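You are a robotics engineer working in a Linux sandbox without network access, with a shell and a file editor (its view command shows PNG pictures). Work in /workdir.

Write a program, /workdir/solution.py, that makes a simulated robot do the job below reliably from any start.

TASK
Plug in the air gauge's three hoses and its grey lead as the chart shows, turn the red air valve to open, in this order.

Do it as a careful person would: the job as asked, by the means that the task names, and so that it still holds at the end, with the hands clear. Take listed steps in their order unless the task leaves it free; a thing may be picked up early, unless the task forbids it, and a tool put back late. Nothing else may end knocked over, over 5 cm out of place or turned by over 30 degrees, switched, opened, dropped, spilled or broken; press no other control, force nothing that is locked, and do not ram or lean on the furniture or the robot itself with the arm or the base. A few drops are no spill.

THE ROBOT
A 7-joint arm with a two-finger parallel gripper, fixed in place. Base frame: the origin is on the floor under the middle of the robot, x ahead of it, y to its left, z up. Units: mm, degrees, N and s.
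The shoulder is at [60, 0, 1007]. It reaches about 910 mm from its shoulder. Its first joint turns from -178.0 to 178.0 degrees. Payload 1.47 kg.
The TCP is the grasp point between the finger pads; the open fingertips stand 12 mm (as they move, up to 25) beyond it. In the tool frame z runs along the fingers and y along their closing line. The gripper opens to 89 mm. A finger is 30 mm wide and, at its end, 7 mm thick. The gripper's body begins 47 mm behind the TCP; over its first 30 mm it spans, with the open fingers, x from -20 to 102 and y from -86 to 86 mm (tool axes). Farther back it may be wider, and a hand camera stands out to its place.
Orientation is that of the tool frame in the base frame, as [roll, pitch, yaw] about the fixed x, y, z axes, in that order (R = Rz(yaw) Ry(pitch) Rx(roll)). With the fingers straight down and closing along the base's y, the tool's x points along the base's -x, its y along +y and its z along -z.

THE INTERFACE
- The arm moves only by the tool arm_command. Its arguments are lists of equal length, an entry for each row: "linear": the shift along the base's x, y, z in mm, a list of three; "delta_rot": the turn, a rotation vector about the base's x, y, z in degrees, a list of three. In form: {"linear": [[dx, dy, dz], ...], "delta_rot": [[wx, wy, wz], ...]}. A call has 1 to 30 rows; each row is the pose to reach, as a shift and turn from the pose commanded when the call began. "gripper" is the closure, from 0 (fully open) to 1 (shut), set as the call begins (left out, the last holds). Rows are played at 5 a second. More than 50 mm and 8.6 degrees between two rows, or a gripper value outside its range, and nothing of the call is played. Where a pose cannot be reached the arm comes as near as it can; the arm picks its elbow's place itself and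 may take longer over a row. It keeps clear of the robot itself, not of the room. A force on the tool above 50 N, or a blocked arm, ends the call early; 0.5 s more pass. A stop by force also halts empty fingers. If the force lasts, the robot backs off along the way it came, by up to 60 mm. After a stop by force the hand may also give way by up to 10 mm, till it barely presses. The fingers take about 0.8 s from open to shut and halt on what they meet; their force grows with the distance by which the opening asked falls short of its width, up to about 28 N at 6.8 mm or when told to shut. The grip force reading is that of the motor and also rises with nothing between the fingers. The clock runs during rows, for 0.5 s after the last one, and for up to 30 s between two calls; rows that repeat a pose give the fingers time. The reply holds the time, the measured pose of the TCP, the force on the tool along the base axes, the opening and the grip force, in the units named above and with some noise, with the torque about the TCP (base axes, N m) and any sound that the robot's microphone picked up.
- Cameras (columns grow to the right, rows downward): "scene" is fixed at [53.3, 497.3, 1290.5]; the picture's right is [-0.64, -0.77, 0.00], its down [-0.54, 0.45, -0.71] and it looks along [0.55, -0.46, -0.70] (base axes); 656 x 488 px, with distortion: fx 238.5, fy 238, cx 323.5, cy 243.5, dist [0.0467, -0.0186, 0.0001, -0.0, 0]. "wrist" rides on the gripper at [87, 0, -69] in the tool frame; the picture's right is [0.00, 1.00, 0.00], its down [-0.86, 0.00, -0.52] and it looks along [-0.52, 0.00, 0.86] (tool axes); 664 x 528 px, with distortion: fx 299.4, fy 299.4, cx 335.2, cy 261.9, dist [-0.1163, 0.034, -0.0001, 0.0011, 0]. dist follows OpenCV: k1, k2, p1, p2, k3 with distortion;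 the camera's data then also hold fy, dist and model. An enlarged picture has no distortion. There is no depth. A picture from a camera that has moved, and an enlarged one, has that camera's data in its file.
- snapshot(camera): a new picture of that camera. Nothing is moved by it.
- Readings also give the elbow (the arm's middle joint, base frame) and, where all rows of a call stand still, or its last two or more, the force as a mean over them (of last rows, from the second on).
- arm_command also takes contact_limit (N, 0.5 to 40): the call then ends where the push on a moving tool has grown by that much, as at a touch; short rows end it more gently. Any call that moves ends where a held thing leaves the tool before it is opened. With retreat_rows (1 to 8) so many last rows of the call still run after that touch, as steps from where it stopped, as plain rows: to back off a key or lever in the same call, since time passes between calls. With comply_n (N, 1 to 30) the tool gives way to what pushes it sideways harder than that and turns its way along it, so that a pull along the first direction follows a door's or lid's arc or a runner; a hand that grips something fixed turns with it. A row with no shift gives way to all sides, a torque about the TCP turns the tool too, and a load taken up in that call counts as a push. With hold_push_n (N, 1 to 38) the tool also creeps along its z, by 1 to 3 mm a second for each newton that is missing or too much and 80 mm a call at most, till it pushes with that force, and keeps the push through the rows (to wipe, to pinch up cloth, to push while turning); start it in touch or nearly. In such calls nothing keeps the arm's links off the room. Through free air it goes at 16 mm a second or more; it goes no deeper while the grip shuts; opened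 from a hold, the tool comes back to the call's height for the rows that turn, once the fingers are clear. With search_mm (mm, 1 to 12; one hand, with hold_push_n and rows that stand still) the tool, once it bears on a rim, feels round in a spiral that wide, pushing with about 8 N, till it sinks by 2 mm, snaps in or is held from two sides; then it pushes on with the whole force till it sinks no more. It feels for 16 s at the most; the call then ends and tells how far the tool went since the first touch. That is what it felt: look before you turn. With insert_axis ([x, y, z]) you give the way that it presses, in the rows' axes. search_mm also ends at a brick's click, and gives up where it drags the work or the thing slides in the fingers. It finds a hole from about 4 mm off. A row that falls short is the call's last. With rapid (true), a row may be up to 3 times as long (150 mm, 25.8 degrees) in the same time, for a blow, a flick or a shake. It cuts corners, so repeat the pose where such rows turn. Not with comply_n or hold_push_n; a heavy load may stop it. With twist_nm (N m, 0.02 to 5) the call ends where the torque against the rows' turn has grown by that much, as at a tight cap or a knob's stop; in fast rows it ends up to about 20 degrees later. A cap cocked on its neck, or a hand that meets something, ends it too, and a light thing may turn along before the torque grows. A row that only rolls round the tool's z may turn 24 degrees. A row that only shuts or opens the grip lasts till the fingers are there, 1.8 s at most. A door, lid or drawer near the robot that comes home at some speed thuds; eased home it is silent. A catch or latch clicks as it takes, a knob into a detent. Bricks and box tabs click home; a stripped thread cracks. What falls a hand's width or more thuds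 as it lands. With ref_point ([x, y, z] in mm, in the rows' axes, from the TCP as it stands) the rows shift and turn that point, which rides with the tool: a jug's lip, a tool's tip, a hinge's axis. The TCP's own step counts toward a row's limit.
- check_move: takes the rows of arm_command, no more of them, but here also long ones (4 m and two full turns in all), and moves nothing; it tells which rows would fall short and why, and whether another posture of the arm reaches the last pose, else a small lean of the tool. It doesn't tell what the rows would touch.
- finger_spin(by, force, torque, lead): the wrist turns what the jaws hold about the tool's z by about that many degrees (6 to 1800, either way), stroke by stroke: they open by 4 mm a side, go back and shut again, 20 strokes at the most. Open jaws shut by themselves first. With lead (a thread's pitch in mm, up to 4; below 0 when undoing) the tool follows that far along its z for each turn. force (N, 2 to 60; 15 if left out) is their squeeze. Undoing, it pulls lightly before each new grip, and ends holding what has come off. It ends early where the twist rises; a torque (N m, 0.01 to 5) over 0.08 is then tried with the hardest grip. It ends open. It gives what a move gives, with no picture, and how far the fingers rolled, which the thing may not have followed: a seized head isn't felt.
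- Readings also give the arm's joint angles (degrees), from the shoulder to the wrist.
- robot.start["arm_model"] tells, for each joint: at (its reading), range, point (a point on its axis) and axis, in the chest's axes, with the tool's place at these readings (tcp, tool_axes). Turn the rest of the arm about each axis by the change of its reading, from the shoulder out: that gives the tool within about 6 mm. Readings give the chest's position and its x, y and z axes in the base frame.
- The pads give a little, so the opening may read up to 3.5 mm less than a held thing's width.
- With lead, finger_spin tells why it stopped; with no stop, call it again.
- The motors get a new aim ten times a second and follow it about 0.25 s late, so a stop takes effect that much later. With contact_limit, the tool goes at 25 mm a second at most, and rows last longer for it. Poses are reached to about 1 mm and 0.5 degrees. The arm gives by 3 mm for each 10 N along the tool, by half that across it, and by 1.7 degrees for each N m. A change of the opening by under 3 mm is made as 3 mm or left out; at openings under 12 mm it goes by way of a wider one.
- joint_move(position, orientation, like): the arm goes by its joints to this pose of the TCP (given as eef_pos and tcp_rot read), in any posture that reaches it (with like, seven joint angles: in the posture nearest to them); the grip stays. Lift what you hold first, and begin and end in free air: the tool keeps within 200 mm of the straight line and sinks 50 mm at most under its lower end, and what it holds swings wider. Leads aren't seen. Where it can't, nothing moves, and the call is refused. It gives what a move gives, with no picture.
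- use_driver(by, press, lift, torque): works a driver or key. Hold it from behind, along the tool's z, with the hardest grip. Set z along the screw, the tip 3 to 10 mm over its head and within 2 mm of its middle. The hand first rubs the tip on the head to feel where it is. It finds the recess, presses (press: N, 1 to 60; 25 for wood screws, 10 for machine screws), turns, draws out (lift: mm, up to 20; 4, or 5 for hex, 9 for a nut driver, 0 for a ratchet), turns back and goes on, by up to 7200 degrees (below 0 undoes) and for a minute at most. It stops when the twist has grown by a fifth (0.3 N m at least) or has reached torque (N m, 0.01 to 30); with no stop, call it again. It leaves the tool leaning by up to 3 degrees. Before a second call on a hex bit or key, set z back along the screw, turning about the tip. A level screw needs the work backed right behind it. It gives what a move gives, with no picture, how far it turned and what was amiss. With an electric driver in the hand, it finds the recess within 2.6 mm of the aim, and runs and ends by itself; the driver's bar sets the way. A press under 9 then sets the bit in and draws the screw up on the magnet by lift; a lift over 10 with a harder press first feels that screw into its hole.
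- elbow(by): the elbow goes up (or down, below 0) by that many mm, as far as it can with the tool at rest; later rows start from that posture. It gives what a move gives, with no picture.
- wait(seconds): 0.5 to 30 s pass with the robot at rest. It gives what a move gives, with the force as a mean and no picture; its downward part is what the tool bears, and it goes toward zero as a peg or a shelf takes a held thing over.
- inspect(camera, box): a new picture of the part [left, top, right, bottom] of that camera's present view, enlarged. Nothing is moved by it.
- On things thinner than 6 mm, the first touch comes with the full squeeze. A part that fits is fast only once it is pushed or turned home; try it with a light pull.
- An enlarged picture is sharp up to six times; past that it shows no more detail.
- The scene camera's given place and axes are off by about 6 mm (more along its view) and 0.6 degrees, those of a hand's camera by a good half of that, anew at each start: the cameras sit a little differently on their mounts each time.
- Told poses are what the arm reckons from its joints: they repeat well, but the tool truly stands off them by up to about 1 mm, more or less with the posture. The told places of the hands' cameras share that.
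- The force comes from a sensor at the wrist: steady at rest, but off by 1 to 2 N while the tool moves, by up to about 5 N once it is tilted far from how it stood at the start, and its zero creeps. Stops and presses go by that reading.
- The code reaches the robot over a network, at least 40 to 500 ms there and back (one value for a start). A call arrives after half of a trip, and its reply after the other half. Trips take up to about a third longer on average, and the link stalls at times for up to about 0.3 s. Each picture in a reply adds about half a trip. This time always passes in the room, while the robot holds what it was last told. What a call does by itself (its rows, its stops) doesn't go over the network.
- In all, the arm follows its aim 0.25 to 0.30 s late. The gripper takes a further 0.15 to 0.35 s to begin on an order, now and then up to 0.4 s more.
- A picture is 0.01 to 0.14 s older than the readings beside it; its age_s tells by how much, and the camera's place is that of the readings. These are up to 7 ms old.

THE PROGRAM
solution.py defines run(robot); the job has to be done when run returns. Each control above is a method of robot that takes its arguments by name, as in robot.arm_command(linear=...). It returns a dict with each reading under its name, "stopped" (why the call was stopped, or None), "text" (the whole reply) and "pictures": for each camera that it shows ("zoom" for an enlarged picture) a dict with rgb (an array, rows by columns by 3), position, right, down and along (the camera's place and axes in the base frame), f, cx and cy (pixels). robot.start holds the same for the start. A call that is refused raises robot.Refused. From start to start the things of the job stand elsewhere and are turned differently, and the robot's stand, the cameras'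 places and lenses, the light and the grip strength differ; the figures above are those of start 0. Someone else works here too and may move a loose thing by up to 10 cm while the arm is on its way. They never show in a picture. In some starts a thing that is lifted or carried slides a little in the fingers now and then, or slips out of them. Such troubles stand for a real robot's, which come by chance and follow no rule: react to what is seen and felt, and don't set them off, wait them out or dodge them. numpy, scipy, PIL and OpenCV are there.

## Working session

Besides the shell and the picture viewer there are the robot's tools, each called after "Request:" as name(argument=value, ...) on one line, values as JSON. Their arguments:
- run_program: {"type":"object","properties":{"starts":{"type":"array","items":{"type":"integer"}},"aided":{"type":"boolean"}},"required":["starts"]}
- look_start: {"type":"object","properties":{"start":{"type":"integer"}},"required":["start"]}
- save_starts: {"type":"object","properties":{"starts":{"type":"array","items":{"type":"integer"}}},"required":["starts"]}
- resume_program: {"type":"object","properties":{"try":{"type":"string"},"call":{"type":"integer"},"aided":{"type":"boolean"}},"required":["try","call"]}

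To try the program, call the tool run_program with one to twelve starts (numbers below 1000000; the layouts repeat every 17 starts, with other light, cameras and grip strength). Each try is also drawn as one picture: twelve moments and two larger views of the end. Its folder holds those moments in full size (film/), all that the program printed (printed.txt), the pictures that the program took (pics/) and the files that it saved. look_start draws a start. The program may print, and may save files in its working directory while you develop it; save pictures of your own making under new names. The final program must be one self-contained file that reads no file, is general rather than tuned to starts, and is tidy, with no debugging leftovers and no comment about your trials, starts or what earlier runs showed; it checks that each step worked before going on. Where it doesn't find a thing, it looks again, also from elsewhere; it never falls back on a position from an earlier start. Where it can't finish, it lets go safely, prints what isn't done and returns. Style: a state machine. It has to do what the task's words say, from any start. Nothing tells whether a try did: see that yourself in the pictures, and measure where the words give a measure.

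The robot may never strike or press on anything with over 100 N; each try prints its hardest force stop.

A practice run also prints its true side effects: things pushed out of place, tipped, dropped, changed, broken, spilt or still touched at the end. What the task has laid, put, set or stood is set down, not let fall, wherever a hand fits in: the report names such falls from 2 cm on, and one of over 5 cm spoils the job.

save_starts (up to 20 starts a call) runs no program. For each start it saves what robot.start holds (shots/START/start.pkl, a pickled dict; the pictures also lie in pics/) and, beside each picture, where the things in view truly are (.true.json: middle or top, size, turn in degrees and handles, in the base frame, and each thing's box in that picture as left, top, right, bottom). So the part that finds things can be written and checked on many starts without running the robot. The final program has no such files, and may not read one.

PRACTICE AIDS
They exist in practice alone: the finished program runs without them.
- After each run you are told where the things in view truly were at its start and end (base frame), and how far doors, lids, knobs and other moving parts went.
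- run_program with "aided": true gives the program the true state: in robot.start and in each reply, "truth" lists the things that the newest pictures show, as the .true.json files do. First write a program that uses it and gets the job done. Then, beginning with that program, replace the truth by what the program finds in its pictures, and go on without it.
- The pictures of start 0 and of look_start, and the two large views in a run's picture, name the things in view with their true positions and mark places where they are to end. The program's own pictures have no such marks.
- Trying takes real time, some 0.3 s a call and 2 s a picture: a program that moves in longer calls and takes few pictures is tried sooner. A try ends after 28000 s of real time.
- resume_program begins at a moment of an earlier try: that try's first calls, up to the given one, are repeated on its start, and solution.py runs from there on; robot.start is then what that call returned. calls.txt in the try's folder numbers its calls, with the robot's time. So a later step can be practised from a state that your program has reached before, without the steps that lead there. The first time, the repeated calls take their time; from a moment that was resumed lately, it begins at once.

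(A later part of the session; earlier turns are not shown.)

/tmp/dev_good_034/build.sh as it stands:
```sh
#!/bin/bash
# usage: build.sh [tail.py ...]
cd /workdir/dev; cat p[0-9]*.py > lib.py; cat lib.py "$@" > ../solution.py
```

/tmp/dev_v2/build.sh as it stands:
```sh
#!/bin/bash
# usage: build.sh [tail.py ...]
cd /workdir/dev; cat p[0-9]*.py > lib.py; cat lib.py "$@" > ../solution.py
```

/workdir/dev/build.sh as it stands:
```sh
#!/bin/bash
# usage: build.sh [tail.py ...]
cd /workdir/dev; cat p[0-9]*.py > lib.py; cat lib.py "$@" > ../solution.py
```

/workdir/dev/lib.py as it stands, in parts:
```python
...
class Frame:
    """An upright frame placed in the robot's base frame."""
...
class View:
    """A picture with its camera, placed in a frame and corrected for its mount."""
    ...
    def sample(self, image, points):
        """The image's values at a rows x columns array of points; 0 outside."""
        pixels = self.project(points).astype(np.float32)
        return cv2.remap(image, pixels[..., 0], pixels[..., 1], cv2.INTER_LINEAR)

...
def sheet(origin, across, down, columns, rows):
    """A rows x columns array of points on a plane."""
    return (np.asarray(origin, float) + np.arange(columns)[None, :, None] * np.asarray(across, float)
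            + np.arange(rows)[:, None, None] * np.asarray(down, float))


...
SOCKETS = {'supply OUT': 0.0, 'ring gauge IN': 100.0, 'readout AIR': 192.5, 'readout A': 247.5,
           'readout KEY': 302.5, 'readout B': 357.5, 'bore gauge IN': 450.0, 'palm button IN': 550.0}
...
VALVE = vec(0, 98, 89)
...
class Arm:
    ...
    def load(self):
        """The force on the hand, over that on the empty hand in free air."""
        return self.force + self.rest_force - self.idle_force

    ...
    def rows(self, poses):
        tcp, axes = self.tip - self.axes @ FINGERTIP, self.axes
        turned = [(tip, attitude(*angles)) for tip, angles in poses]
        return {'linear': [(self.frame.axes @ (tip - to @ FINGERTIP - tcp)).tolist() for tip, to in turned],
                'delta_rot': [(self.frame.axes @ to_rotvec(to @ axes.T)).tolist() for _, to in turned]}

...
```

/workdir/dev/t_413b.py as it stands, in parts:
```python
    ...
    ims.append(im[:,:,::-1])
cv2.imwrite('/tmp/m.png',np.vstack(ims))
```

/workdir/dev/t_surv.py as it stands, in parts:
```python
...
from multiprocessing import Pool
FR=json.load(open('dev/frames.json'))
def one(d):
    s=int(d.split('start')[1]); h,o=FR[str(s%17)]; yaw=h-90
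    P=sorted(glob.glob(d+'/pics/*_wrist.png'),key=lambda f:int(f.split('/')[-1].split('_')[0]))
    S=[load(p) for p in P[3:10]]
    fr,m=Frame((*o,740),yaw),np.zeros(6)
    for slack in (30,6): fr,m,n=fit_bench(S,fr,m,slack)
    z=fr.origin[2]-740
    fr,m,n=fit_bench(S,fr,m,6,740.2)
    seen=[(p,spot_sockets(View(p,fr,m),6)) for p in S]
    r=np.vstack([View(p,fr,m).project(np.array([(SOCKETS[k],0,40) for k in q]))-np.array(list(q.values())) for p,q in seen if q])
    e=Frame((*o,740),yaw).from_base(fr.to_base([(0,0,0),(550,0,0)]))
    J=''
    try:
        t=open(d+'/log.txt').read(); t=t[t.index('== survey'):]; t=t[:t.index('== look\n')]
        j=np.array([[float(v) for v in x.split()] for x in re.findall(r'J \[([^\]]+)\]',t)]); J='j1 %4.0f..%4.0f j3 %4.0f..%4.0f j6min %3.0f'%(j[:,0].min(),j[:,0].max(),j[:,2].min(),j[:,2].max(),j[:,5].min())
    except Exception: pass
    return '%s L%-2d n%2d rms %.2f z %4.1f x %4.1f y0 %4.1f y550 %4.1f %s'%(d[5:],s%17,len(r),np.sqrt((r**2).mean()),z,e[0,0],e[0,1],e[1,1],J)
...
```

Request:
run_program(starts=[413,515,518,519,521,525,526,520,522,523,513,514])

```text
start 413: the program ran to its end; ended at 1205 s after 618 calls; force stops 0; side effects: none; picture: runs/041_start413/film.png
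truly, at the start (base frame, mm): blue hose middle [355.0, 249.0, 743.0]; blue hose plug middle [168.0, 390.0, 747.0], turned 52.0 degrees; blue hose plug middle [547.0, 114.0, 747.0], turned 53.0 degrees; red hose middle [410.0, 340.0, 743.0]; red hose plug middle [234.0, 494.0, 747.0], turned 49.0 degrees; red hose plug middle [585.0, 185.0, 747.0], turned 49.0 degrees; yellow hose middle [557.0, 81.0, 743.0]; yellow hose plug middle [432.0, 279.0, 747.0], turned 32.0 degrees; yellow hose plug middle [682.0, -117.0, 747.0], turned 32.0 degrees; grey lead middle [644.0, 34.0, 743.0]; grey lead plug middle [495.0, 214.0, 747.0], turned 40.0 degrees; grey lead plug middle [794.0, -146.0, 747.0], turned 40.0 degrees; red air valve middle [485.0, 522.0, 825.0], turned to 0.0 degrees (shut 0.0, open 90.0)
truly, at the end (base frame, mm): blue hose middle [393.0, 295.0, 759.0]; blue hose plug middle [408.0, 444.0, 779.0], turned -45.0 degrees; blue hose plug middle [545.0, 308.0, 780.0], turned 135.0 degrees; red hose middle [448.0, 238.0, 758.0]; red hose plug middle [479.0, 373.0, 780.0], turned -45.0 degrees; red hose plug middle [584.0, 269.0, 780.0], turned 135.0 degrees; yellow hose middle [653.0, 60.0, 767.0]; yellow hose plug middle [661.0, 191.0, 780.0], turned -45.0 degrees; yellow hose plug middle [727.0, 126.0, 780.0], turned 135.0 degrees; grey lead middle [632.0, 66.0, 765.0]; grey lead plug middle [623.0, 230.0, 780.0], turned -45.0 degrees; grey lead plug middle [797.0, 55.0, 780.0], turned 135.0 degrees; red air valve middle [486.0, 520.0, 825.0], turned to 90.0 degrees (shut 0.0, open 90.0)
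truly, parts that move: red air valve turns from 0 (shut) to 90 (open) degrees: 0 at the start, 0 to 90 on the way, 90 at the end
all is plugged in and the air is on

start 515: the program ran to its end; ended at 833 s after 518 calls; force stops 0; side effects: none; picture: runs/041_start515/film.png
truly, at the start (base frame, mm): blue hose middle [355.0, 249.0, 743.0]; blue hose plug middle [168.0, 390.0, 747.0], turned 52.0 degrees; blue hose plug middle [547.0, 114.0, 747.0], turned 53.0 degrees; red hose middle [410.0, 340.0, 743.0]; red hose plug middle [234.0, 494.0, 747.0], turned 49.0 degrees; red hose plug middle [585.0, 185.0, 747.0], turned 49.0 degrees; yellow hose middle [557.0, 81.0, 743.0]; yellow hose plug middle [432.0, 279.0, 747.0], turned 32.0 degrees; yellow hose plug middle [682.0, -117.0, 747.0], turned 32.0 degrees; grey lead middle [644.0, 34.0, 743.0]; grey lead plug middle [495.0, 214.0, 747.0], turned 40.0 degrees; grey lead plug middle [794.0, -146.0, 747.0], turned 40.0 degrees; red air valve middle [485.0, 522.0, 825.0], turned to 0.0 degrees (shut 0.0, open 90.0)
truly, at the end (base frame, mm): blue hose middle [393.0, 295.0, 760.0]; blue hose plug middle [409.0, 444.0, 780.0], turned -44.0 degrees; blue hose plug middle [545.0, 308.0, 780.0], turned 135.0 degrees; red hose middle [449.0, 236.0, 758.0]; red hose plug middle [479.0, 373.0, 780.0], turned -46.0 degrees; red hose plug middle [584.0, 269.0, 780.0], turned 136.0 degrees; yellow hose middle [598.0, 85.0, 760.0]; yellow hose plug middle [661.0, 191.0, 780.0], turned -46.0 degrees; yellow hose plug middle [727.0, 126.0, 780.0], turned 135.0 degrees; grey lead middle [632.0, 68.0, 758.0]; grey lead plug middle [623.0, 230.0, 780.0], turned -44.0 degrees; grey lead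 plug middle [797.0, 55.0, 780.0], turned 135.0 degrees; red air valve middle [486.0, 520.0, 825.0], turned to 90.0 degrees (shut 0.0, open 90.0)
truly, parts that move: red air valve turns from 0 (shut) to 90 (open) degrees: 0 at the start, 0 to 90 on the way, 90 at the end
take_aim: the plug sits badly in the fingers
all is plugged in and the air is on

start 518: the program ran to its end; ended at 748 s after 483 calls; force stops 0; side effects: none; picture: runs/041_start518/film.png
truly, at the start (base frame, mm): blue hose middle [120.0, 391.0, 743.0]; blue hose plug middle [-113.0, 412.0, 747.0], turned 85.0 degrees; blue hose plug middle [353.0, 370.0, 747.0], turned 85.0 degrees; red hose middle [151.0, 475.0, 743.0]; red hose plug middle [-78.0, 524.0, 747.0], turned 78.0 degrees; red hose plug middle [377.0, 414.0, 748.0], turned 70.0 degrees; yellow hose middle [544.0, 338.0, 743.0]; yellow hose plug middle [311.0, 316.0, 747.0], turned 95.0 degrees; yellow hose plug middle [777.0, 359.0, 747.0], turned 95.0 degrees; grey lead middle [387.0, 435.0, 743.0]; grey lead plug middle [154.0, 410.0, 747.0], turned 96.0 degrees; grey lead plug middle [619.0, 458.0, 747.0], turned 96.0 degrees; red air valve middle [74.0, 612.0, 825.0], turned to 0.0 degrees (shut 0.0, open 90.0)
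truly, at the end (base frame, mm): blue hose middle [169.0, 387.0, 761.0]; blue hose plug middle [75.0, 503.0, 780.0], turned 0.0 degrees; blue hose plug middle [268.0, 503.0, 780.0], turned -180.0 degrees; red hose middle [247.0, 385.0, 758.0]; red hose plug middle [175.0, 503.0, 780.0], turned 0.0 degrees; red hose plug middle [323.0, 503.0, 780.0], turned -180.0 degrees; yellow hose middle [470.0, 381.0, 760.0]; yellow hose plug middle [433.0, 503.0, 780.0], turned 0.0 degrees; yellow hose plug middle [525.0, 503.0, 780.0], turned -180.0 degrees; grey lead middle [482.0, 406.0, 760.0]; grey lead plug middle [377.0, 503.0, 780.0], turned -1.0 degrees; grey lead plug middle [625.0, 503.0, 780.0], turned 7.0 degrees; red air valve middle [76.0, 612.0, 825.0], turned to 90.0 degrees (shut 0.0, open 90.0)
truly, parts that move: red air valve turns from 0 (shut) to 90 (open) degrees: 0 at the start, 0 to 90 on the way, 90 at the end
all is plugged in and the air is on

start 519: the program ran to its end; ended at 852 s after 446 calls; force stops 0; side effects: none; picture: runs/041_start519/film.png
truly, at the start (base frame, mm): blue hose middle [235.0, 409.0, 743.0]; blue hose plug middle [2.0, 394.0, 747.0], turned 94.0 degrees; blue hose plug middle [469.0, 424.0, 747.0], turned 94.0 degrees; red hose middle [10.0, 538.0, 743.0]; red hose plug middle [-219.0, 587.0, 747.0], turned 78.0 degrees; red hose plug middle [239.0, 488.0, 747.0], turned 78.0 degrees; yellow hose middle [577.0, 481.0, 743.0]; yellow hose plug middle [349.0, 533.0, 747.0], turned 77.0 degrees; yellow hose plug middle [805.0, 428.0, 747.0], turned 77.0 degrees; grey lead middle [373.0, 469.0, 743.0]; grey lead plug middle [139.0, 482.0, 747.0], turned 87.0 degrees; grey lead plug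 middle [606.0, 456.0, 747.0], turned 87.0 degrees; red air valve middle [24.0, 662.0, 825.0], turned to 0.0 degrees (shut 0.0, open 90.0)
truly, at the end (base frame, mm): blue hose middle [120.0, 436.0, 761.0]; blue hose plug middle [25.0, 553.0, 780.0], turned 0.0 degrees; blue hose plug middle [218.0, 553.0, 780.0], turned -180.0 degrees; red hose middle [194.0, 436.0, 760.0]; red hose plug middle [125.0, 553.0, 780.0], turned -1.0 degrees; red hose plug middle [273.0, 553.0, 780.0], turned -180.0 degrees; yellow hose middle [419.0, 430.0, 763.0]; yellow hose plug middle [383.0, 553.0, 780.0], turned 0.0 degrees; yellow hose plug middle [475.0, 553.0, 780.0], turned 179.0 degrees; grey lead middle [451.0, 445.0, 759.0]; grey lead plug middle [328.0, 553.0, 780.0], turned 0.0 degrees; grey lead plug middle [575.0, 553.0, 780.0], turned 180.0 degrees; red air valve middle [26.0, 662.0, 825.0], turned to 90.0 degrees (shut 0.0, open 90.0)
truly, parts that move: red air valve turns from 0 (shut) to 90 (open) degrees: 0 at the start, 0 to 90 on the way, 90 at the end
all is plugged in and the air is on

start 521: the program ran to its end; ended at 1063 s after 557 calls; force stops 0; side effects: none; picture: runs/041_start521/film.png
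truly, at the start (base frame, mm): blue hose middle [489.0, -8.0, 743.0]; blue hose plug middle [495.0, 226.0, 747.0], turned -1.0 degrees; blue hose plug middle [484.0, -242.0, 747.0], turned -1.0 degrees; red hose middle [462.0, -189.0, 743.0]; red hose plug middle [469.0, 45.0, 747.0], turned -2.0 degrees; red hose plug middle [455.0, -423.0, 747.0], turned -2.0 degrees; yellow hose middle [356.0, -470.0, 743.0]; yellow hose plug middle [337.0, -237.0, 747.0], turned 5.0 degrees; yellow hose plug middle [375.0, -703.0, 747.0], turned 5.0 degrees; grey lead middle [432.0, -411.0, 743.0]; grey lead plug middle [417.0, -178.0, 747.0], turned 4.0 degrees; grey lead plug middle [446.0, -645.0, 747.0], turned 4.0 degrees; red air valve middle [612.0, 26.0, 825.0], turned to 0.0 degrees (shut 0.0, open 90.0)
truly, at the end (base frame, mm): blue hose middle [387.0, -66.0, 760.0]; blue hose plug middle [503.0, 25.0, 780.0], turned -91.0 degrees; blue hose plug middle [503.0, -167.0, 780.0], turned 90.0 degrees; red hose middle [384.0, -149.0, 760.0]; red hose plug middle [503.0, -75.0, 780.0], turned -90.0 degrees; red hose plug middle [503.0, -222.0, 780.0], turned 90.0 degrees; yellow hose middle [381.0, -368.0, 760.0]; yellow hose plug middle [503.0, -332.0, 780.0], turned -90.0 degrees; yellow hose plug middle [503.0, -425.0, 780.0], turned 90.0 degrees; grey lead middle [395.0, -399.0, 759.0]; grey lead plug middle [503.0, -277.0, 780.0], turned -90.0 degrees; grey lead plug middle [503.0, -525.0, 780.0], turned 90.0 degrees; red air valve middle [612.0, 24.0, 825.0], turned to 90.0 degrees (shut 0.0, open 90.0)
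truly, parts that move: red air valve turns from 0 (shut) to 90 (open) degrees: 0 at the start, 0 to 90 on the way, 90 at the end
take_aim: the plug has left the fingers
take_aim: the plug has left the fingers
take_aim: the plug has left the fingers
all is plugged in and the air is on

start 525: the program ran to its end; ended at 923 s after 572 calls; force stops 0; side effects: none; picture: runs/041_start525/film.png
truly, at the start (base frame, mm): blue hose middle [263.0, 331.0, 743.0]; blue hose plug middle [30.0, 326.0, 747.0], turned 91.0 degrees; blue hose plug middle [497.0, 335.0, 747.0], turned 91.0 degrees; red hose middle [163.0, 433.0, 745.0]; red hose plug middle [-66.0, 386.0, 747.0], turned 99.0 degrees; red hose plug middle [387.0, 501.0, 748.0], turned 110.0 degrees; yellow hose middle [481.0, 455.0, 743.0]; yellow hose plug middle [256.0, 399.0, 747.0], turned 97.0 degrees; yellow hose plug middle [705.0, 512.0, 747.0], turned 97.0 degrees; grey lead middle [482.0, 441.0, 745.0]; grey lead plug middle [252.0, 482.0, 747.0], turned 83.0 degrees; grey lead plug middle [714.0, 424.0, 747.0], turned 96.0 degrees; red air valve middle [74.0, 612.0, 825.0], turned to 0.0 degrees (shut 0.0, open 90.0)
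truly, at the end (base frame, mm): blue hose middle [170.0, 387.0, 760.0]; blue hose plug middle [76.0, 503.0, 780.0], turned 1.0 degrees; blue hose plug middle [268.0, 503.0, 780.0], turned 180.0 degrees; red hose middle [248.0, 385.0, 760.0]; red hose plug middle [175.0, 503.0, 780.0], turned -1.0 degrees; red hose plug middle [323.0, 503.0, 780.0], turned -180.0 degrees; yellow hose middle [424.0, 459.0, 759.0]; yellow hose plug middle [432.0, 503.0, 780.0], turned -1.0 degrees; yellow hose plug middle [525.0, 503.0, 780.0], turned 0.0 degrees; grey lead middle [501.0, 395.0, 764.0]; grey lead plug middle [378.0, 503.0, 780.0], turned 160.0 degrees; grey lead plug middle [625.0, 503.0, 780.0], turned -179.0 degrees; red air valve middle [76.0, 612.0, 825.0], turned to 90.0 degrees (shut 0.0, open 90.0)
truly, parts that move: red air valve turns from 0 (shut) to 90 (open) degrees: 0 at the start, 0 to 90 on the way, 90 at the end
shift: the fingers came down on something
all is plugged in and the air is on

start 526: the program ran to its end; ended at 796 s after 450 calls; force stops 0; side effects: none; picture: runs/041_start526/film.png
truly, at the start (base frame, mm): blue hose middle [366.0, -139.0, 743.0]; blue hose plug middle [365.0, 95.0, 747.0], turned 0.0 degrees; blue hose plug middle [367.0, -373.0, 747.0], turned 0.0 degrees; red hose middle [452.0, -174.0, 743.0]; red hose plug middle [421.0, 58.0, 747.0], turned 8.0 degrees; red hose plug middle [483.0, -406.0, 747.0], turned 8.0 degrees; yellow hose middle [424.0, -471.0, 743.0]; yellow hose plug middle [433.0, -237.0, 747.0], turned -2.0 degrees; yellow hose plug middle [415.0, -705.0, 747.0], turned -2.0 degrees; grey lead middle [399.0, -338.0, 743.0]; grey lead plug middle [400.0, -104.0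, 747.0], turned 0.0 degrees; grey lead plug middle [396.0, -572.0, 747.0], turned 0.0 degrees; red air valve middle [612.0, 26.0, 825.0], turned to 0.0 degrees (shut 0.0, open 90.0)
truly, at the end (base frame, mm): blue hose middle [387.0, -69.0, 760.0]; blue hose plug middle [503.0, 25.0, 780.0], turned -89.0 degrees; blue hose plug middle [503.0, -167.0, 780.0], turned 90.0 degrees; red hose middle [385.0, -147.0, 759.0]; red hose plug middle [503.0, -75.0, 780.0], turned -91.0 degrees; red hose plug middle [503.0, -222.0, 780.0], turned 90.0 degrees; yellow hose middle [381.0, -370.0, 760.0]; yellow hose plug middle [503.0, -332.0, 780.0], turned -91.0 degrees; yellow hose plug middle [502.0, -425.0, 780.0], turned 92.0 degrees; grey lead middle [393.0, -398.0, 765.0]; grey lead plug middle [503.0, -277.0, 780.0], turned -90.0 degrees; grey lead plug middle [503.0, -525.0, 780.0], turned 90.0 degrees; red air valve middle [612.0, 24.0, 825.0], turned to 90.0 degrees (shut 0.0, open 90.0)
truly, parts that move: red air valve turns from 0 (shut) to 90 (open) degrees: 0 at the start, 0 to 90 on the way, 90 at the end
all is plugged in and the air is on

start 520: the program ran to its end; ended at 934 s after 585 calls; force stops 0; side effects: none; picture: runs/041_start520/film.png
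truly, at the start (base frame, mm): blue hose middle [214.0, 365.0, 745.0]; blue hose plug middle [-19.0, 390.0, 747.0], turned 86.0 degrees; blue hose plug middle [446.0, 336.0, 747.0], turned 84.0 degrees; red hose middle [99.0, 462.0, 743.0]; red hose plug middle [-134.0, 435.0, 747.0], turned 96.0 degrees; red hose plug middle [331.0, 487.0, 747.0], turned 96.0 degrees; yellow hose middle [487.0, 380.0, 744.0]; yellow hose plug middle [271.0, 460.0, 747.0], turned 60.0 degrees; yellow hose plug middle [717.0, 342.0, 747.0], turned 85.0 degrees; grey lead middle [367.0, 387.0, 743.0]; grey lead plug middle [140.0, 337.0, 747.0], turned 98.0 degrees; grey lead plug middle [595.0, 439.0, 747.0], turned 102.0 degrees; red air valve middle [24.0, 612.0, 825.0], turned to 0.0 degrees (shut 0.0, open 90.0)
truly, at the end (base frame, mm): blue hose middle [124.0, 386.0, 762.0]; blue hose plug middle [25.0, 503.0, 780.0], turned 0.0 degrees; blue hose plug middle [218.0, 503.0, 780.0], turned -180.0 degrees; red hose middle [191.0, 385.0, 765.0]; red hose plug middle [125.0, 503.0, 780.0], turned 0.0 degrees; red hose plug middle [273.0, 503.0, 780.0], turned 180.0 degrees; yellow hose middle [418.0, 381.0, 761.0]; yellow hose plug middle [383.0, 503.0, 780.0], turned 0.0 degrees; yellow hose plug middle [475.0, 503.0, 780.0], turned -180.0 degrees; grey lead middle [450.0, 395.0, 759.0]; grey lead plug middle [328.0, 503.0, 780.0], turned 0.0 degrees; grey lead plug middle [575.0, 502.0, 780.0], turned 180.0 degrees; red air valve middle [26.0, 612.0, 825.0], turned to 90.0 degrees (shut 0.0, open 90.0)
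truly, parts that move: red air valve turns from 0 (shut) to 90 (open) degrees: 0 at the start, 0 to 90 on the way, 90 at the end
shift: the fingers came down on something
all is plugged in and the air is on

start 522: the program ran to its end; ended at 879 s after 586 calls; force stops 0; side effects: none; picture: runs/041_start522/film.png
truly, at the start (base frame, mm): blue hose middle [253.0, 417.0, 746.0]; blue hose plug middle [21.0, 446.0, 747.0], turned 88.0 degrees; blue hose plug middle [479.0, 357.0, 747.0], turned 76.0 degrees; red hose middle [110.0, 476.0, 743.0]; red hose plug middle [-123.0, 501.0, 747.0], turned 84.0 degrees; red hose plug middle [342.0, 450.0, 747.0], turned 84.0 degrees; yellow hose middle [589.0, 353.0, 743.0]; yellow hose plug middle [358.0, 318.0, 747.0], turned 99.0 degrees; yellow hose plug middle [821.0, 388.0, 747.0], turned 99.0 degrees; grey lead middle [408.0, 408.0, 743.0]; grey lead plug middle [176.0, 414.0, 747.0], turned 80.0 degrees; grey lead plug middle [640.0, 399.0, 747.0], turned 80.0 degrees; red air valve middle [74.0, 612.0, 825.0], turned to 0.0 degrees (shut 0.0, open 90.0)
truly, at the end (base frame, mm): blue hose middle [170.0, 386.0, 760.0]; blue hose plug middle [75.0, 503.0, 780.0], turned 0.0 degrees; blue hose plug middle [268.0, 503.0, 780.0], turned -179.0 degrees; red hose middle [250.0, 384.0, 760.0]; red hose plug middle [175.0, 503.0, 780.0], turned 0.0 degrees; red hose plug middle [322.0, 503.0, 780.0], turned 180.0 degrees; yellow hose middle [500.0, 391.0, 761.0]; yellow hose plug middle [433.0, 503.0, 780.0], turned 0.0 degrees; yellow hose plug middle [525.0, 503.0, 780.0], turned -180.0 degrees; grey lead middle [499.0, 392.0, 761.0]; grey lead plug middle [378.0, 503.0, 780.0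], turned 0.0 degrees; grey lead plug middle [625.0, 503.0, 780.0], turned 180.0 degrees; red air valve middle [76.0, 612.0, 825.0], turned to 90.0 degrees (shut 0.0, open 90.0)
truly, parts that move: red air valve turns from 0 (shut) to 90 (open) degrees: 0 at the start, 0 to 90 on the way, 90 at the end
shift: the fingers came down on something
shift: the fingers came down on something
all is plugged in and the air is on

start 523: the program ran to its end; ended at 1074 s after 559 calls; force stops 0; side effects: none; picture: runs/041_start523/film.png
truly, at the start (base frame, mm): blue hose middle [86.0, 450.0, 743.0]; blue hose plug middle [-148.0, 469.0, 747.0], turned 85.0 degrees; blue hose plug middle [319.0, 431.0, 747.0], turned 85.0 degrees; red hose middle [207.0, 527.0, 743.0]; red hose plug middle [-27.0, 528.0, 747.0], turned 90.0 degrees; red hose plug middle [440.0, 529.0, 747.0], turned 91.0 degrees; yellow hose middle [503.0, 497.0, 744.0]; yellow hose plug middle [277.0, 553.0, 748.0], turned 72.0 degrees; yellow hose plug middle [733.0, 451.0, 747.0], turned 79.0 degrees; grey lead middle [389.0, 402.0, 743.0]; grey lead plug middle [162.0, 346.0, 747.0], turned 104.0 degrees; grey lead plug middle [617.0, 458.0, 747.0], turned 104.0 degrees; red air valve middle [24.0, 662.0, 825.0], turned to 0.0 degrees (shut 0.0, open 90.0)
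truly, at the end (base frame, mm): blue hose middle [119.0, 437.0, 760.0]; blue hose plug middle [25.0, 553.0, 780.0], turned 0.0 degrees; blue hose plug middle [218.0, 553.0, 780.0], turned -180.0 degrees; red hose middle [197.0, 435.0, 759.0]; red hose plug middle [125.0, 553.0, 780.0], turned -1.0 degrees; red hose plug middle [273.0, 553.0, 780.0], turned 180.0 degrees; yellow hose middle [419.0, 431.0, 761.0]; yellow hose plug middle [383.0, 553.0, 780.0], turned 0.0 degrees; yellow hose plug middle [475.0, 553.0, 780.0], turned -180.0 degrees; grey lead middle [449.0, 445.0, 760.0]; grey lead plug middle [328.0, 553.0, 780.0], turned 0.0 degrees; grey lead plug middle [575.0, 552.0, 780.0], turned -179.0 degrees; red air valve middle [26.0, 662.0, 825.0], turned to 90.0 degrees (shut 0.0, open 90.0)
truly, parts that move: red air valve turns from 0 (shut) to 90 (open) degrees: 0 at the start, 0 to 90 on the way, 90 at the end
take_aim: the plug has left the fingers
take_aim: the plug has left the fingers
all is plugged in and the air is on

start 513: the program ran to its end; ended at 995 s after 518 calls; force stops 0; side effects: none; picture: runs/041_start513/film.png
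truly, at the start (base frame, mm): blue hose middle [441.0, 168.0, 743.0]; blue hose plug middle [271.0, 328.0, 747.0], turned 47.0 degrees; blue hose plug middle [611.0, 7.0, 747.0], turned 47.0 degrees; red hose middle [405.0, 329.0, 743.0]; red hose plug middle [219.0, 470.0, 747.0], turned 53.0 degrees; red hose plug middle [591.0, 187.0, 747.0], turned 53.0 degrees; yellow hose middle [572.0, -52.0, 743.0]; yellow hose plug middle [417.0, 123.0, 747.0], turned 42.0 degrees; yellow hose plug middle [728.0, -227.0, 747.0], turned 42.0 degrees; grey lead middle [689.0, 23.0, 743.0]; grey lead plug middle [495.0, 153.0, 747.0], turned 56.0 degrees; grey lead plug middle [884.0, -107.0, 747.0], turned 56.0 degrees; red air valve middle [450.0, 486.0, 825.0], turned to 0.0 degrees (shut 0.0, open 90.0)
truly, at the end (base frame, mm): blue hose middle [359.0, 258.0, 761.0]; blue hose plug middle [373.0, 408.0, 780.0], turned -44.0 degrees; blue hose plug middle [509.0, 272.0, 780.0], turned 135.0 degrees; red hose middle [411.0, 205.0, 761.0]; red hose plug middle [444.0, 338.0, 780.0], turned -46.0 degrees; red hose plug middle [548.0, 233.0, 780.0], turned 136.0 degrees; yellow hose middle [565.0, 44.0, 760.0]; yellow hose plug middle [626.0, 156.0, 780.0], turned -45.0 degrees; yellow hose plug middle [692.0, 90.0, 779.0], turned 136.0 degrees; grey lead middle [598.0, 32.0, 759.0]; grey lead plug middle [587.0, 195.0, 780.0], turned -45.0 degrees; grey lead plug middle [762.0, 20.0, 780.0], turned 135.0 degrees; red air valve middle [451.0, 485.0, 825.0], turned to 90.0 degrees (shut 0.0, open 90.0)
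truly, parts that move: red air valve turns from 0 (shut) to 90 (open) degrees: 0 at the start, 0 to 90 on the way, 90 at the end
take_aim: the plug sits badly in the fingers
take_aim: the plug has left the fingers
all is plugged in and the air is on

start 514: the program ran to its end; ended at 715 s after 462 calls; force stops 0; side effects: none; picture: runs/041_start514/film.png
truly, at the start (base frame, mm): blue hose middle [98.0, 338.0, 743.0]; blue hose plug middle [-134.0, 308.0, 747.0], turned 97.0 degrees; blue hose plug middle [330.0, 368.0, 747.0], turned 97.0 degrees; red hose middle [220.0, 450.0, 743.0]; red hose plug middle [-14.0, 455.0, 747.0], turned 89.0 degrees; red hose plug middle [454.0, 444.0, 747.0], turned 89.0 degrees; yellow hose middle [386.0, 392.0, 743.0]; yellow hose plug middle [153.0, 399.0, 747.0], turned 84.0 degrees; yellow hose plug middle [618.0, 385.0, 747.0], turned 83.0 degrees; grey lead middle [495.0, 389.0, 745.0]; grey lead plug middle [279.0, 470.0, 748.0], turned 58.0 degrees; grey lead plug middle [726.0, 368.0, 747.0], turned 92.0 degrees; red air valve middle [24.0, 612.0, 825.0], turned to 0.0 degrees (shut 0.0, open 90.0)
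truly, at the end (base frame, mm): blue hose middle [119.0, 387.0, 760.0]; blue hose plug middle [25.0, 503.0, 780.0], turned 0.0 degrees; blue hose plug middle [218.0, 503.0, 780.0], turned -180.0 degrees; red hose middle [196.0, 385.0, 758.0]; red hose plug middle [125.0, 503.0, 780.0], turned 0.0 degrees; red hose plug middle [273.0, 503.0, 780.0], turned -180.0 degrees; yellow hose middle [419.0, 381.0, 760.0]; yellow hose plug middle [382.0, 503.0, 780.0], turned 0.0 degrees; yellow hose plug middle [475.0, 503.0, 780.0], turned -179.0 degrees; grey lead middle [450.0, 393.0, 761.0]; grey lead plug middle [327.0, 503.0, 780.0], turned -1.0 degrees; grey lead plug middle [575.0, 503.0, 780.0], turned -180.0 degrees; red air valve middle [26.0, 612.0, 825.0], turned to 90.0 degrees (shut 0.0, open 90.0)
truly, parts that move: red air valve turns from 0 (shut) to 90 (open) degrees: 0 at the start, 0 to 90 on the way, 90 at the end
shift: the hold is out of reach
all is plugged in and the air is on
```

```bash
cd /workdir && cp dev/lib.py backup/lib_041.py; cat > dev/t_end.py <<'E'
import sys,glob,json; sys.path.insert(0,'dev')
from lib import *
from cam import load
FR=json.load(open('dev/frames.json')); rows=[]
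for d in sys.argv[1:]:
    s=int(d.split('start')[1]); h,o=FR[str(s%17)]; fr=Frame((*o,740),h-90)
    P=sorted(glob.glob(d+'/pics/*_wrist.png'),key=lambda f:int(f.split('/')[-1].split('_')[0]))
    V=[View(load(p),fr) for p in P[-4:]]
    tiles=[]
    for x in SOCKETS.values():
        v=min(V[1:],key=lambda v:abs(v.place[0]-x)); tiles.append(v.sample(v.rgb,sheet((x-24,14,40),(0.4,0,0),(0,-0.4,0),120,170)))
    tiles.append(V[0].sample(V[0].rgb,sheet(VALVE+(-55,55,0),(0.65,0,0),(0,-0.65,0),170,170)))
    im=np.hstack(tiles)[:,:,::-1].copy(); cv2.putText(im,str(s),(2,164),0,0.5,(255,255,255),1); rows.append(im)
cv2.imwrite('/tmp/m.png',np.vstack(rows))
E
python3 dev/t_end.py runs/041_start525 runs/041_start518 runs/041_start413; for s in 525 518 413; do echo $s snaps $(grep -c snap runs/041_start$s/log.txt) tis $(grep -c '== take_in_socket' runs/041_start$s/log.txt) $(grep gaps runs/041_start$s/log.txt | tail -1); done
```

```text
525 snaps 8 tis 0 edge -262.5 gaps [0.0 -0.2 -0.5 -0.2 0.5 -0.2 -0.1 0.8] {}
518 snaps 8 tis 0 edge -261.25 gaps [0.0 -0.5 0.0 -0.5 -0.5 -1.0 -0.5 -0.8] {}
413 snaps 8 tis 2 edge -265.0 gaps [0.0 2.0 0.0 2.0 2.5 3.0 2.4 5.2] {}
```

View /tmp/m.png

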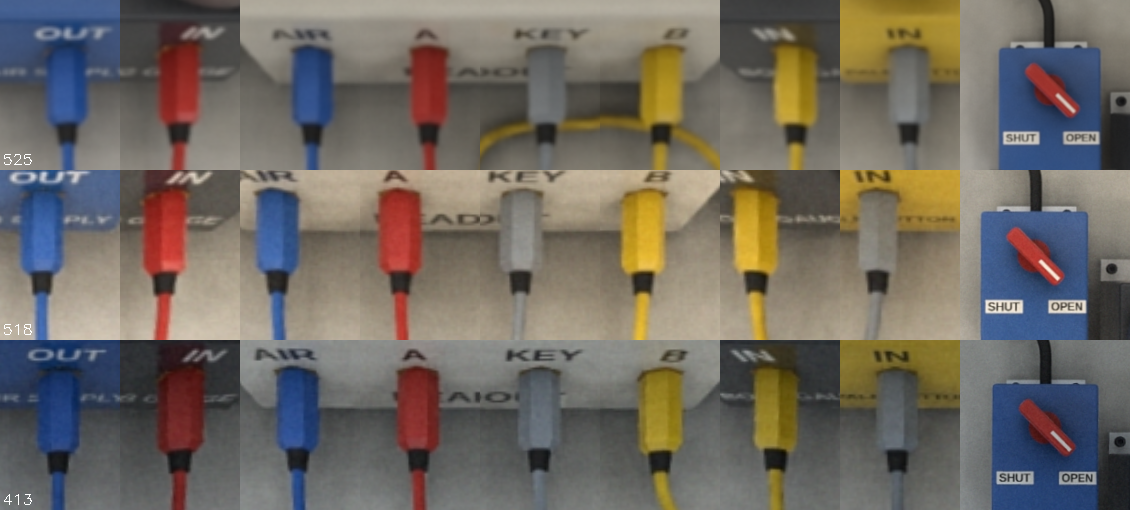

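```bash
cd /workdir && for s in 515 513; do grep -B5 'sits badly' runs/041_start$s/log.txt | cut -c1-130; done; for s in 521 523 513; do grep -B4 'has left the fingers' runs/041_start$s/log.txt | grep -v take_aim | cut -c1-100; done;  grep -A22 '== take_in_socket' runs/041_start413/log.txt | cut -c1-110 | tail -23
```

```text
== draw_back
  #242 t416 [195.4 -40.6 45.1] [90.2 10.0 -0.2] F [0.2 0.5 -0.1] w 14.4 d -6.0 e [1.2 9.8] T [-0.01 0.06 0.00] J [-8 27 40 120 -28
  #243 t417 [193.9 -93.7 51.0] [90.2 9.6 0.1] F [-0.0 0.2 0.4] w 14.4  J [-17 18 46 132 -21 28 -1] 
== take_aim
   fit [7.9 -1.1 -3.6 -13.0 -0.3 -28.5] 0.62 guess [9.0 -1.3 -2.9] 9.5
!! TROUBLE take_aim the plug sits badly in the fingers
  #128 t265 [275.3 -105.4 2.1] [191.3 8.8 0.1] F [0.1 -0.4 0.6] w 16.3  J [38 24 -22 123 23 43 -148] 
== carry readout KEY grey [268 -107] 191 arc 0 [191 9 0] open 28 clutter 0
  #129 t270 [302.6 -92.6 49.8] [89.8 8.8 -0.2] F [0.7 0.3 0.5] w 14.4  J [53 16 -37 131 27 31 -50] 
== take_aim
   fit [6.9 -1.0 -3.8 -16.8 0.7 -31.7] 0.53 guess [8.2 -0.0 -4.0] 8.8
!! TROUBLE take_aim the plug sits badly in the fingers
  #80 t180 [270.5 -176.2 2.4] [184.8 8.9 0.2] F [-0.1 0.3 -0.2] w 16.3  J [-14 10 -29 143 19 36 -153
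== carry readout B yellow [263 -177] 185 arc 0 [185 9 0] open 28 clutter 0
  #81 t182 [286.1 -162.4 49.8] [168.6 8.9 0.5] F [0.2 0.0 -0.8] w 0.0  J [-14 5 -31 139 14 43 -134] 
--
  #324 t635 [-115.5 -146.2 2.7] [167.4 9.2 0.0] F [-0.0 -0.0 0.7] w 16.3  J [9 -1 15 160 26 17 -78] 
== carry ring gauge IN red [-123 -145] 167 arc 0 [167 9 0] open 28 clutter 0
  #325 t637 [-81.9 -137.5 49.9] [155.2 9.1 0.0] F [0.2 0.2 -0.0] w 0.0  J [4 -13 13 161 22 27 -66] s
--
  #384 t746 [-158.1 -85.4 2.8] [157.1 9.0 -0.1] F [-0.2 0.1 1.0] w 16.3  J [17 9 8 147 16 17 -56] 
== carry supply OUT blue [-165 -83] 157 arc 0 [157 9 0] open 28 clutter 0
  #385 t750 [-22.0 -92.4 50.6] [99.1 9.2 0.2] F [-0.1 0.3 -0.0] w 0.0  J [3 -9 5 159 3 21 -4] stoppe
  #323 t648 [-119.2 -75.8 2.4] [154.6 8.8 -0.4] F [-0.3 -0.0 0.5] w 16.4  J [78 26 27 125 -11 26 -43
== carry ring gauge IN red [-126 -73] 155 arc 0 [155 9 0] open 28 clutter 0
  #324 t650 [-61.0 -91.7 50.4] [137.5 9.0 0.1] F [-0.1 -0.1 -0.0] w 0.0  J [70 13 30 133 -2 28 -38] 
--
  #442 t866 [538.7 -117.7 2.4] [55.0 9.2 0.0] F [0.3 -0.2 0.4] w 16.4  J [56 49 -20 85 26 42 -29] 
== carry bore gauge IN yellow [543 -112] 55 arc 0 [55 9 0] open 28 clutter 0
  #443 t867 [518.4 -111.9 49.0] [62.9 9.1 0.0] F [-0.1 -0.1 -0.3] w 0.0  J [57 42 -19 88 22 46 -34] 
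  #355 t690 [-98.8 -192.9 2.2] [160.8 8.9 0.1] F [-0.0 -0.0 0.9] w 16.3  J [63 3 8 156 22 16 -65] 
== carry supply OUT blue [-106 -191] 161 arc 0 [161 9 0] open 28 clutter 0
  #356 t692 [-75.3 -168.0 49.8] [144.0 9.0 0.1] F [0.3 0.2 0.2] w 0.0  J [58 -5 8 154 14 24 -46] sto
== take_in_socket palm button IN
  #566 t1113 [551.3 -25.0 63.7] [89.9 8.8 -5.2] F [0.0 0.1 0.2] w 28.3 d 8.9 e [0.3 29.7] T [0.00 0.04 0.00] J
  #567 t1114 [551.3 -25.1 64.2] [89.9 8.8 -5.2] F [0.1 0.3 0.4] w 28.3 d 8.8 e [0.4 30.2] T [-0.08 0.06 -0.01]
  #568 t1117 [551.3 -24.9 34.4] [89.9 8.8 -5.2] F [-0.1 0.1 0.3] w 28.3 d 9.0 e [0.3 0.4] T [-0.05 0.05 -0.01]
  #569 t1118 [551.0 -24.9 34.2] [90.0 8.9 -4.7] F [0.0 0.0 0.1] w 28.3 d 9.0 e [0.1 0.2] T [-0.04 0.06 -0.01] 
  #570 t1120 [551.0 -24.9 34.2] [90.0 8.9 -4.7] F [0.1 -0.1 0.0] w 28.3 d 9.0 e [0.1 0.2] T [0.00 0.06 0.00] J
  #571 t1122 [550.2 -25.2 34.0] [90.1 8.8 -4.6] F [-1.6 -0.7 0.0] w 16.8 d 8.7 e [-0.7 -0.0] T [-0.10 0.09 0.0
== push_home
  #572 t1124 [550.3 -25.2 33.9] [90.1 9.0 -5.0] F [-3.8 -4.4 1.0] w 16.8 d 8.7 e [-0.6 -0.1] T [-0.10 0.16 0.0
  #573 t1126 [550.2 -25.2 33.9] [90.0 8.8 -5.0] F [-3.6 -7.5 1.9] w 16.3 d 8.7 e [-0.7 -0.1] T [-0.14 0.14 0.0
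  #574 t1127 [550.2 -25.1 34.2] [90.1 8.4 -4.9] F [-5.2 -12.5 2.6] w 16.3 d 8.8 e [-0.7 0.1] T [-0.23 0.19 0.1
  #575 t1129 [549.6 -25.2 34.0] [89.5 8.5 -5.0] F [-3.7 -13.3 2.5] w 16.3 d 8.8 e [-1.2 -0.1] T [-0.27 0.16 0.
  #576 t1130 [549.7 -25.1 33.8] [89.6 8.9 -4.8] F [-2.0 -13.6 1.0] w 16.3 d 8.8 e [-1.2 -0.2] T [-0.40 0.09 0.
  #577 t1132 [549.8 -25.2 33.9] [90.0 8.6 -5.0] F [-3.3 -17.5 2.4] w 16.3 d 8.8 e [-1.1 -0.2] T [-0.40 0.14 0.
  #578 t1133 [549.7 -25.1 34.0] [89.8 8.4 -5.0] F [-2.6 -19.8 1.8] w 16.3 d 8.8 e [-1.2 -0.1] T [-0.43 0.12 -0
  #579 t1135 [549.8 -25.1 33.9] [90.1 8.7 -4.8] F [-3.3 -21.8 2.3] w 16.3 d 8.9 e [-1.1 -0.1] T [-0.49 0.11 -0
  #580 t1136 [549.7 -25.0 33.9] [89.8 8.6 -5.1] F [-2.9 -24.3 2.2] w 16.3 d 8.9 e [-1.2 -0.2] T [-0.54 0.09 0.
  #581 t1138 [549.7 -25.0 33.7] [89.7 9.0 -5.0] F [-2.4 -25.8 2.0] w 16.3 d 8.9 e [-1.2 -0.3] T [-0.61 0.09 -0
  #582 t1139 [549.7 -25.0 33.8] [89.8 8.8 -4.9] F [-2.9 -28.7 2.2] w 16.3 d 8.9 e [-1.2 -0.2] T [-0.63 0.14 0.
  #583 t1141 [549.8 -25.0 33.6] [89.9 9.2 -5.1] F [2.8 -19.5 -2.6] w 16.3 d 8.9 e [-1.1 -0.3] T [-0.66 0.02 -0
  #584 t1142 [550.1 -24.9 33.5] [89.9 9.5 -5.2] F [5.2 -13.6 -3.6] w 16.3 d 9.0 e [-0.8 -0.5] T [-0.56 -0.02 -
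  #585 t1144 [550.3 -24.9 33.6] [90.4 9.3 -5.1] F [3.5 -10.5 -3.4] w 16.3 d 8.9 e [-0.7 -0.4] T [-0.42 -0.00 -
  #586 t1146 [550.1 -24.9 33.6] [90.0 9.4 -5.2] F [5.9 -4.6 -5.0] w 16.3 d 9.0 e [-0.8 -0.4] T [-0.31 -0.07 -0
```

```bash
cd /workdir && dev/build.sh && cmp solution.py backup/lib_041.py && cp solution.py backup/final_042.py && awk 'length>120' solution.py; tail -5 solution.py; python3 -c "print([(s,s%17) for s in range(612,629)])"
```

```text
              else 'not done: the air valve is not open' if not self.valve_open else 'the air is on')


def run(robot):
    Job(robot).run()
[(612, 0), (613, 1), (614, 2), (615, 3), (616, 4), (617, 5), (618, 6), (619, 7), (620, 8), (621, 9), (622, 10), (623, 11), (624, 12), (625, 13), (626, 14), (627, 15), (628, 16)]
```

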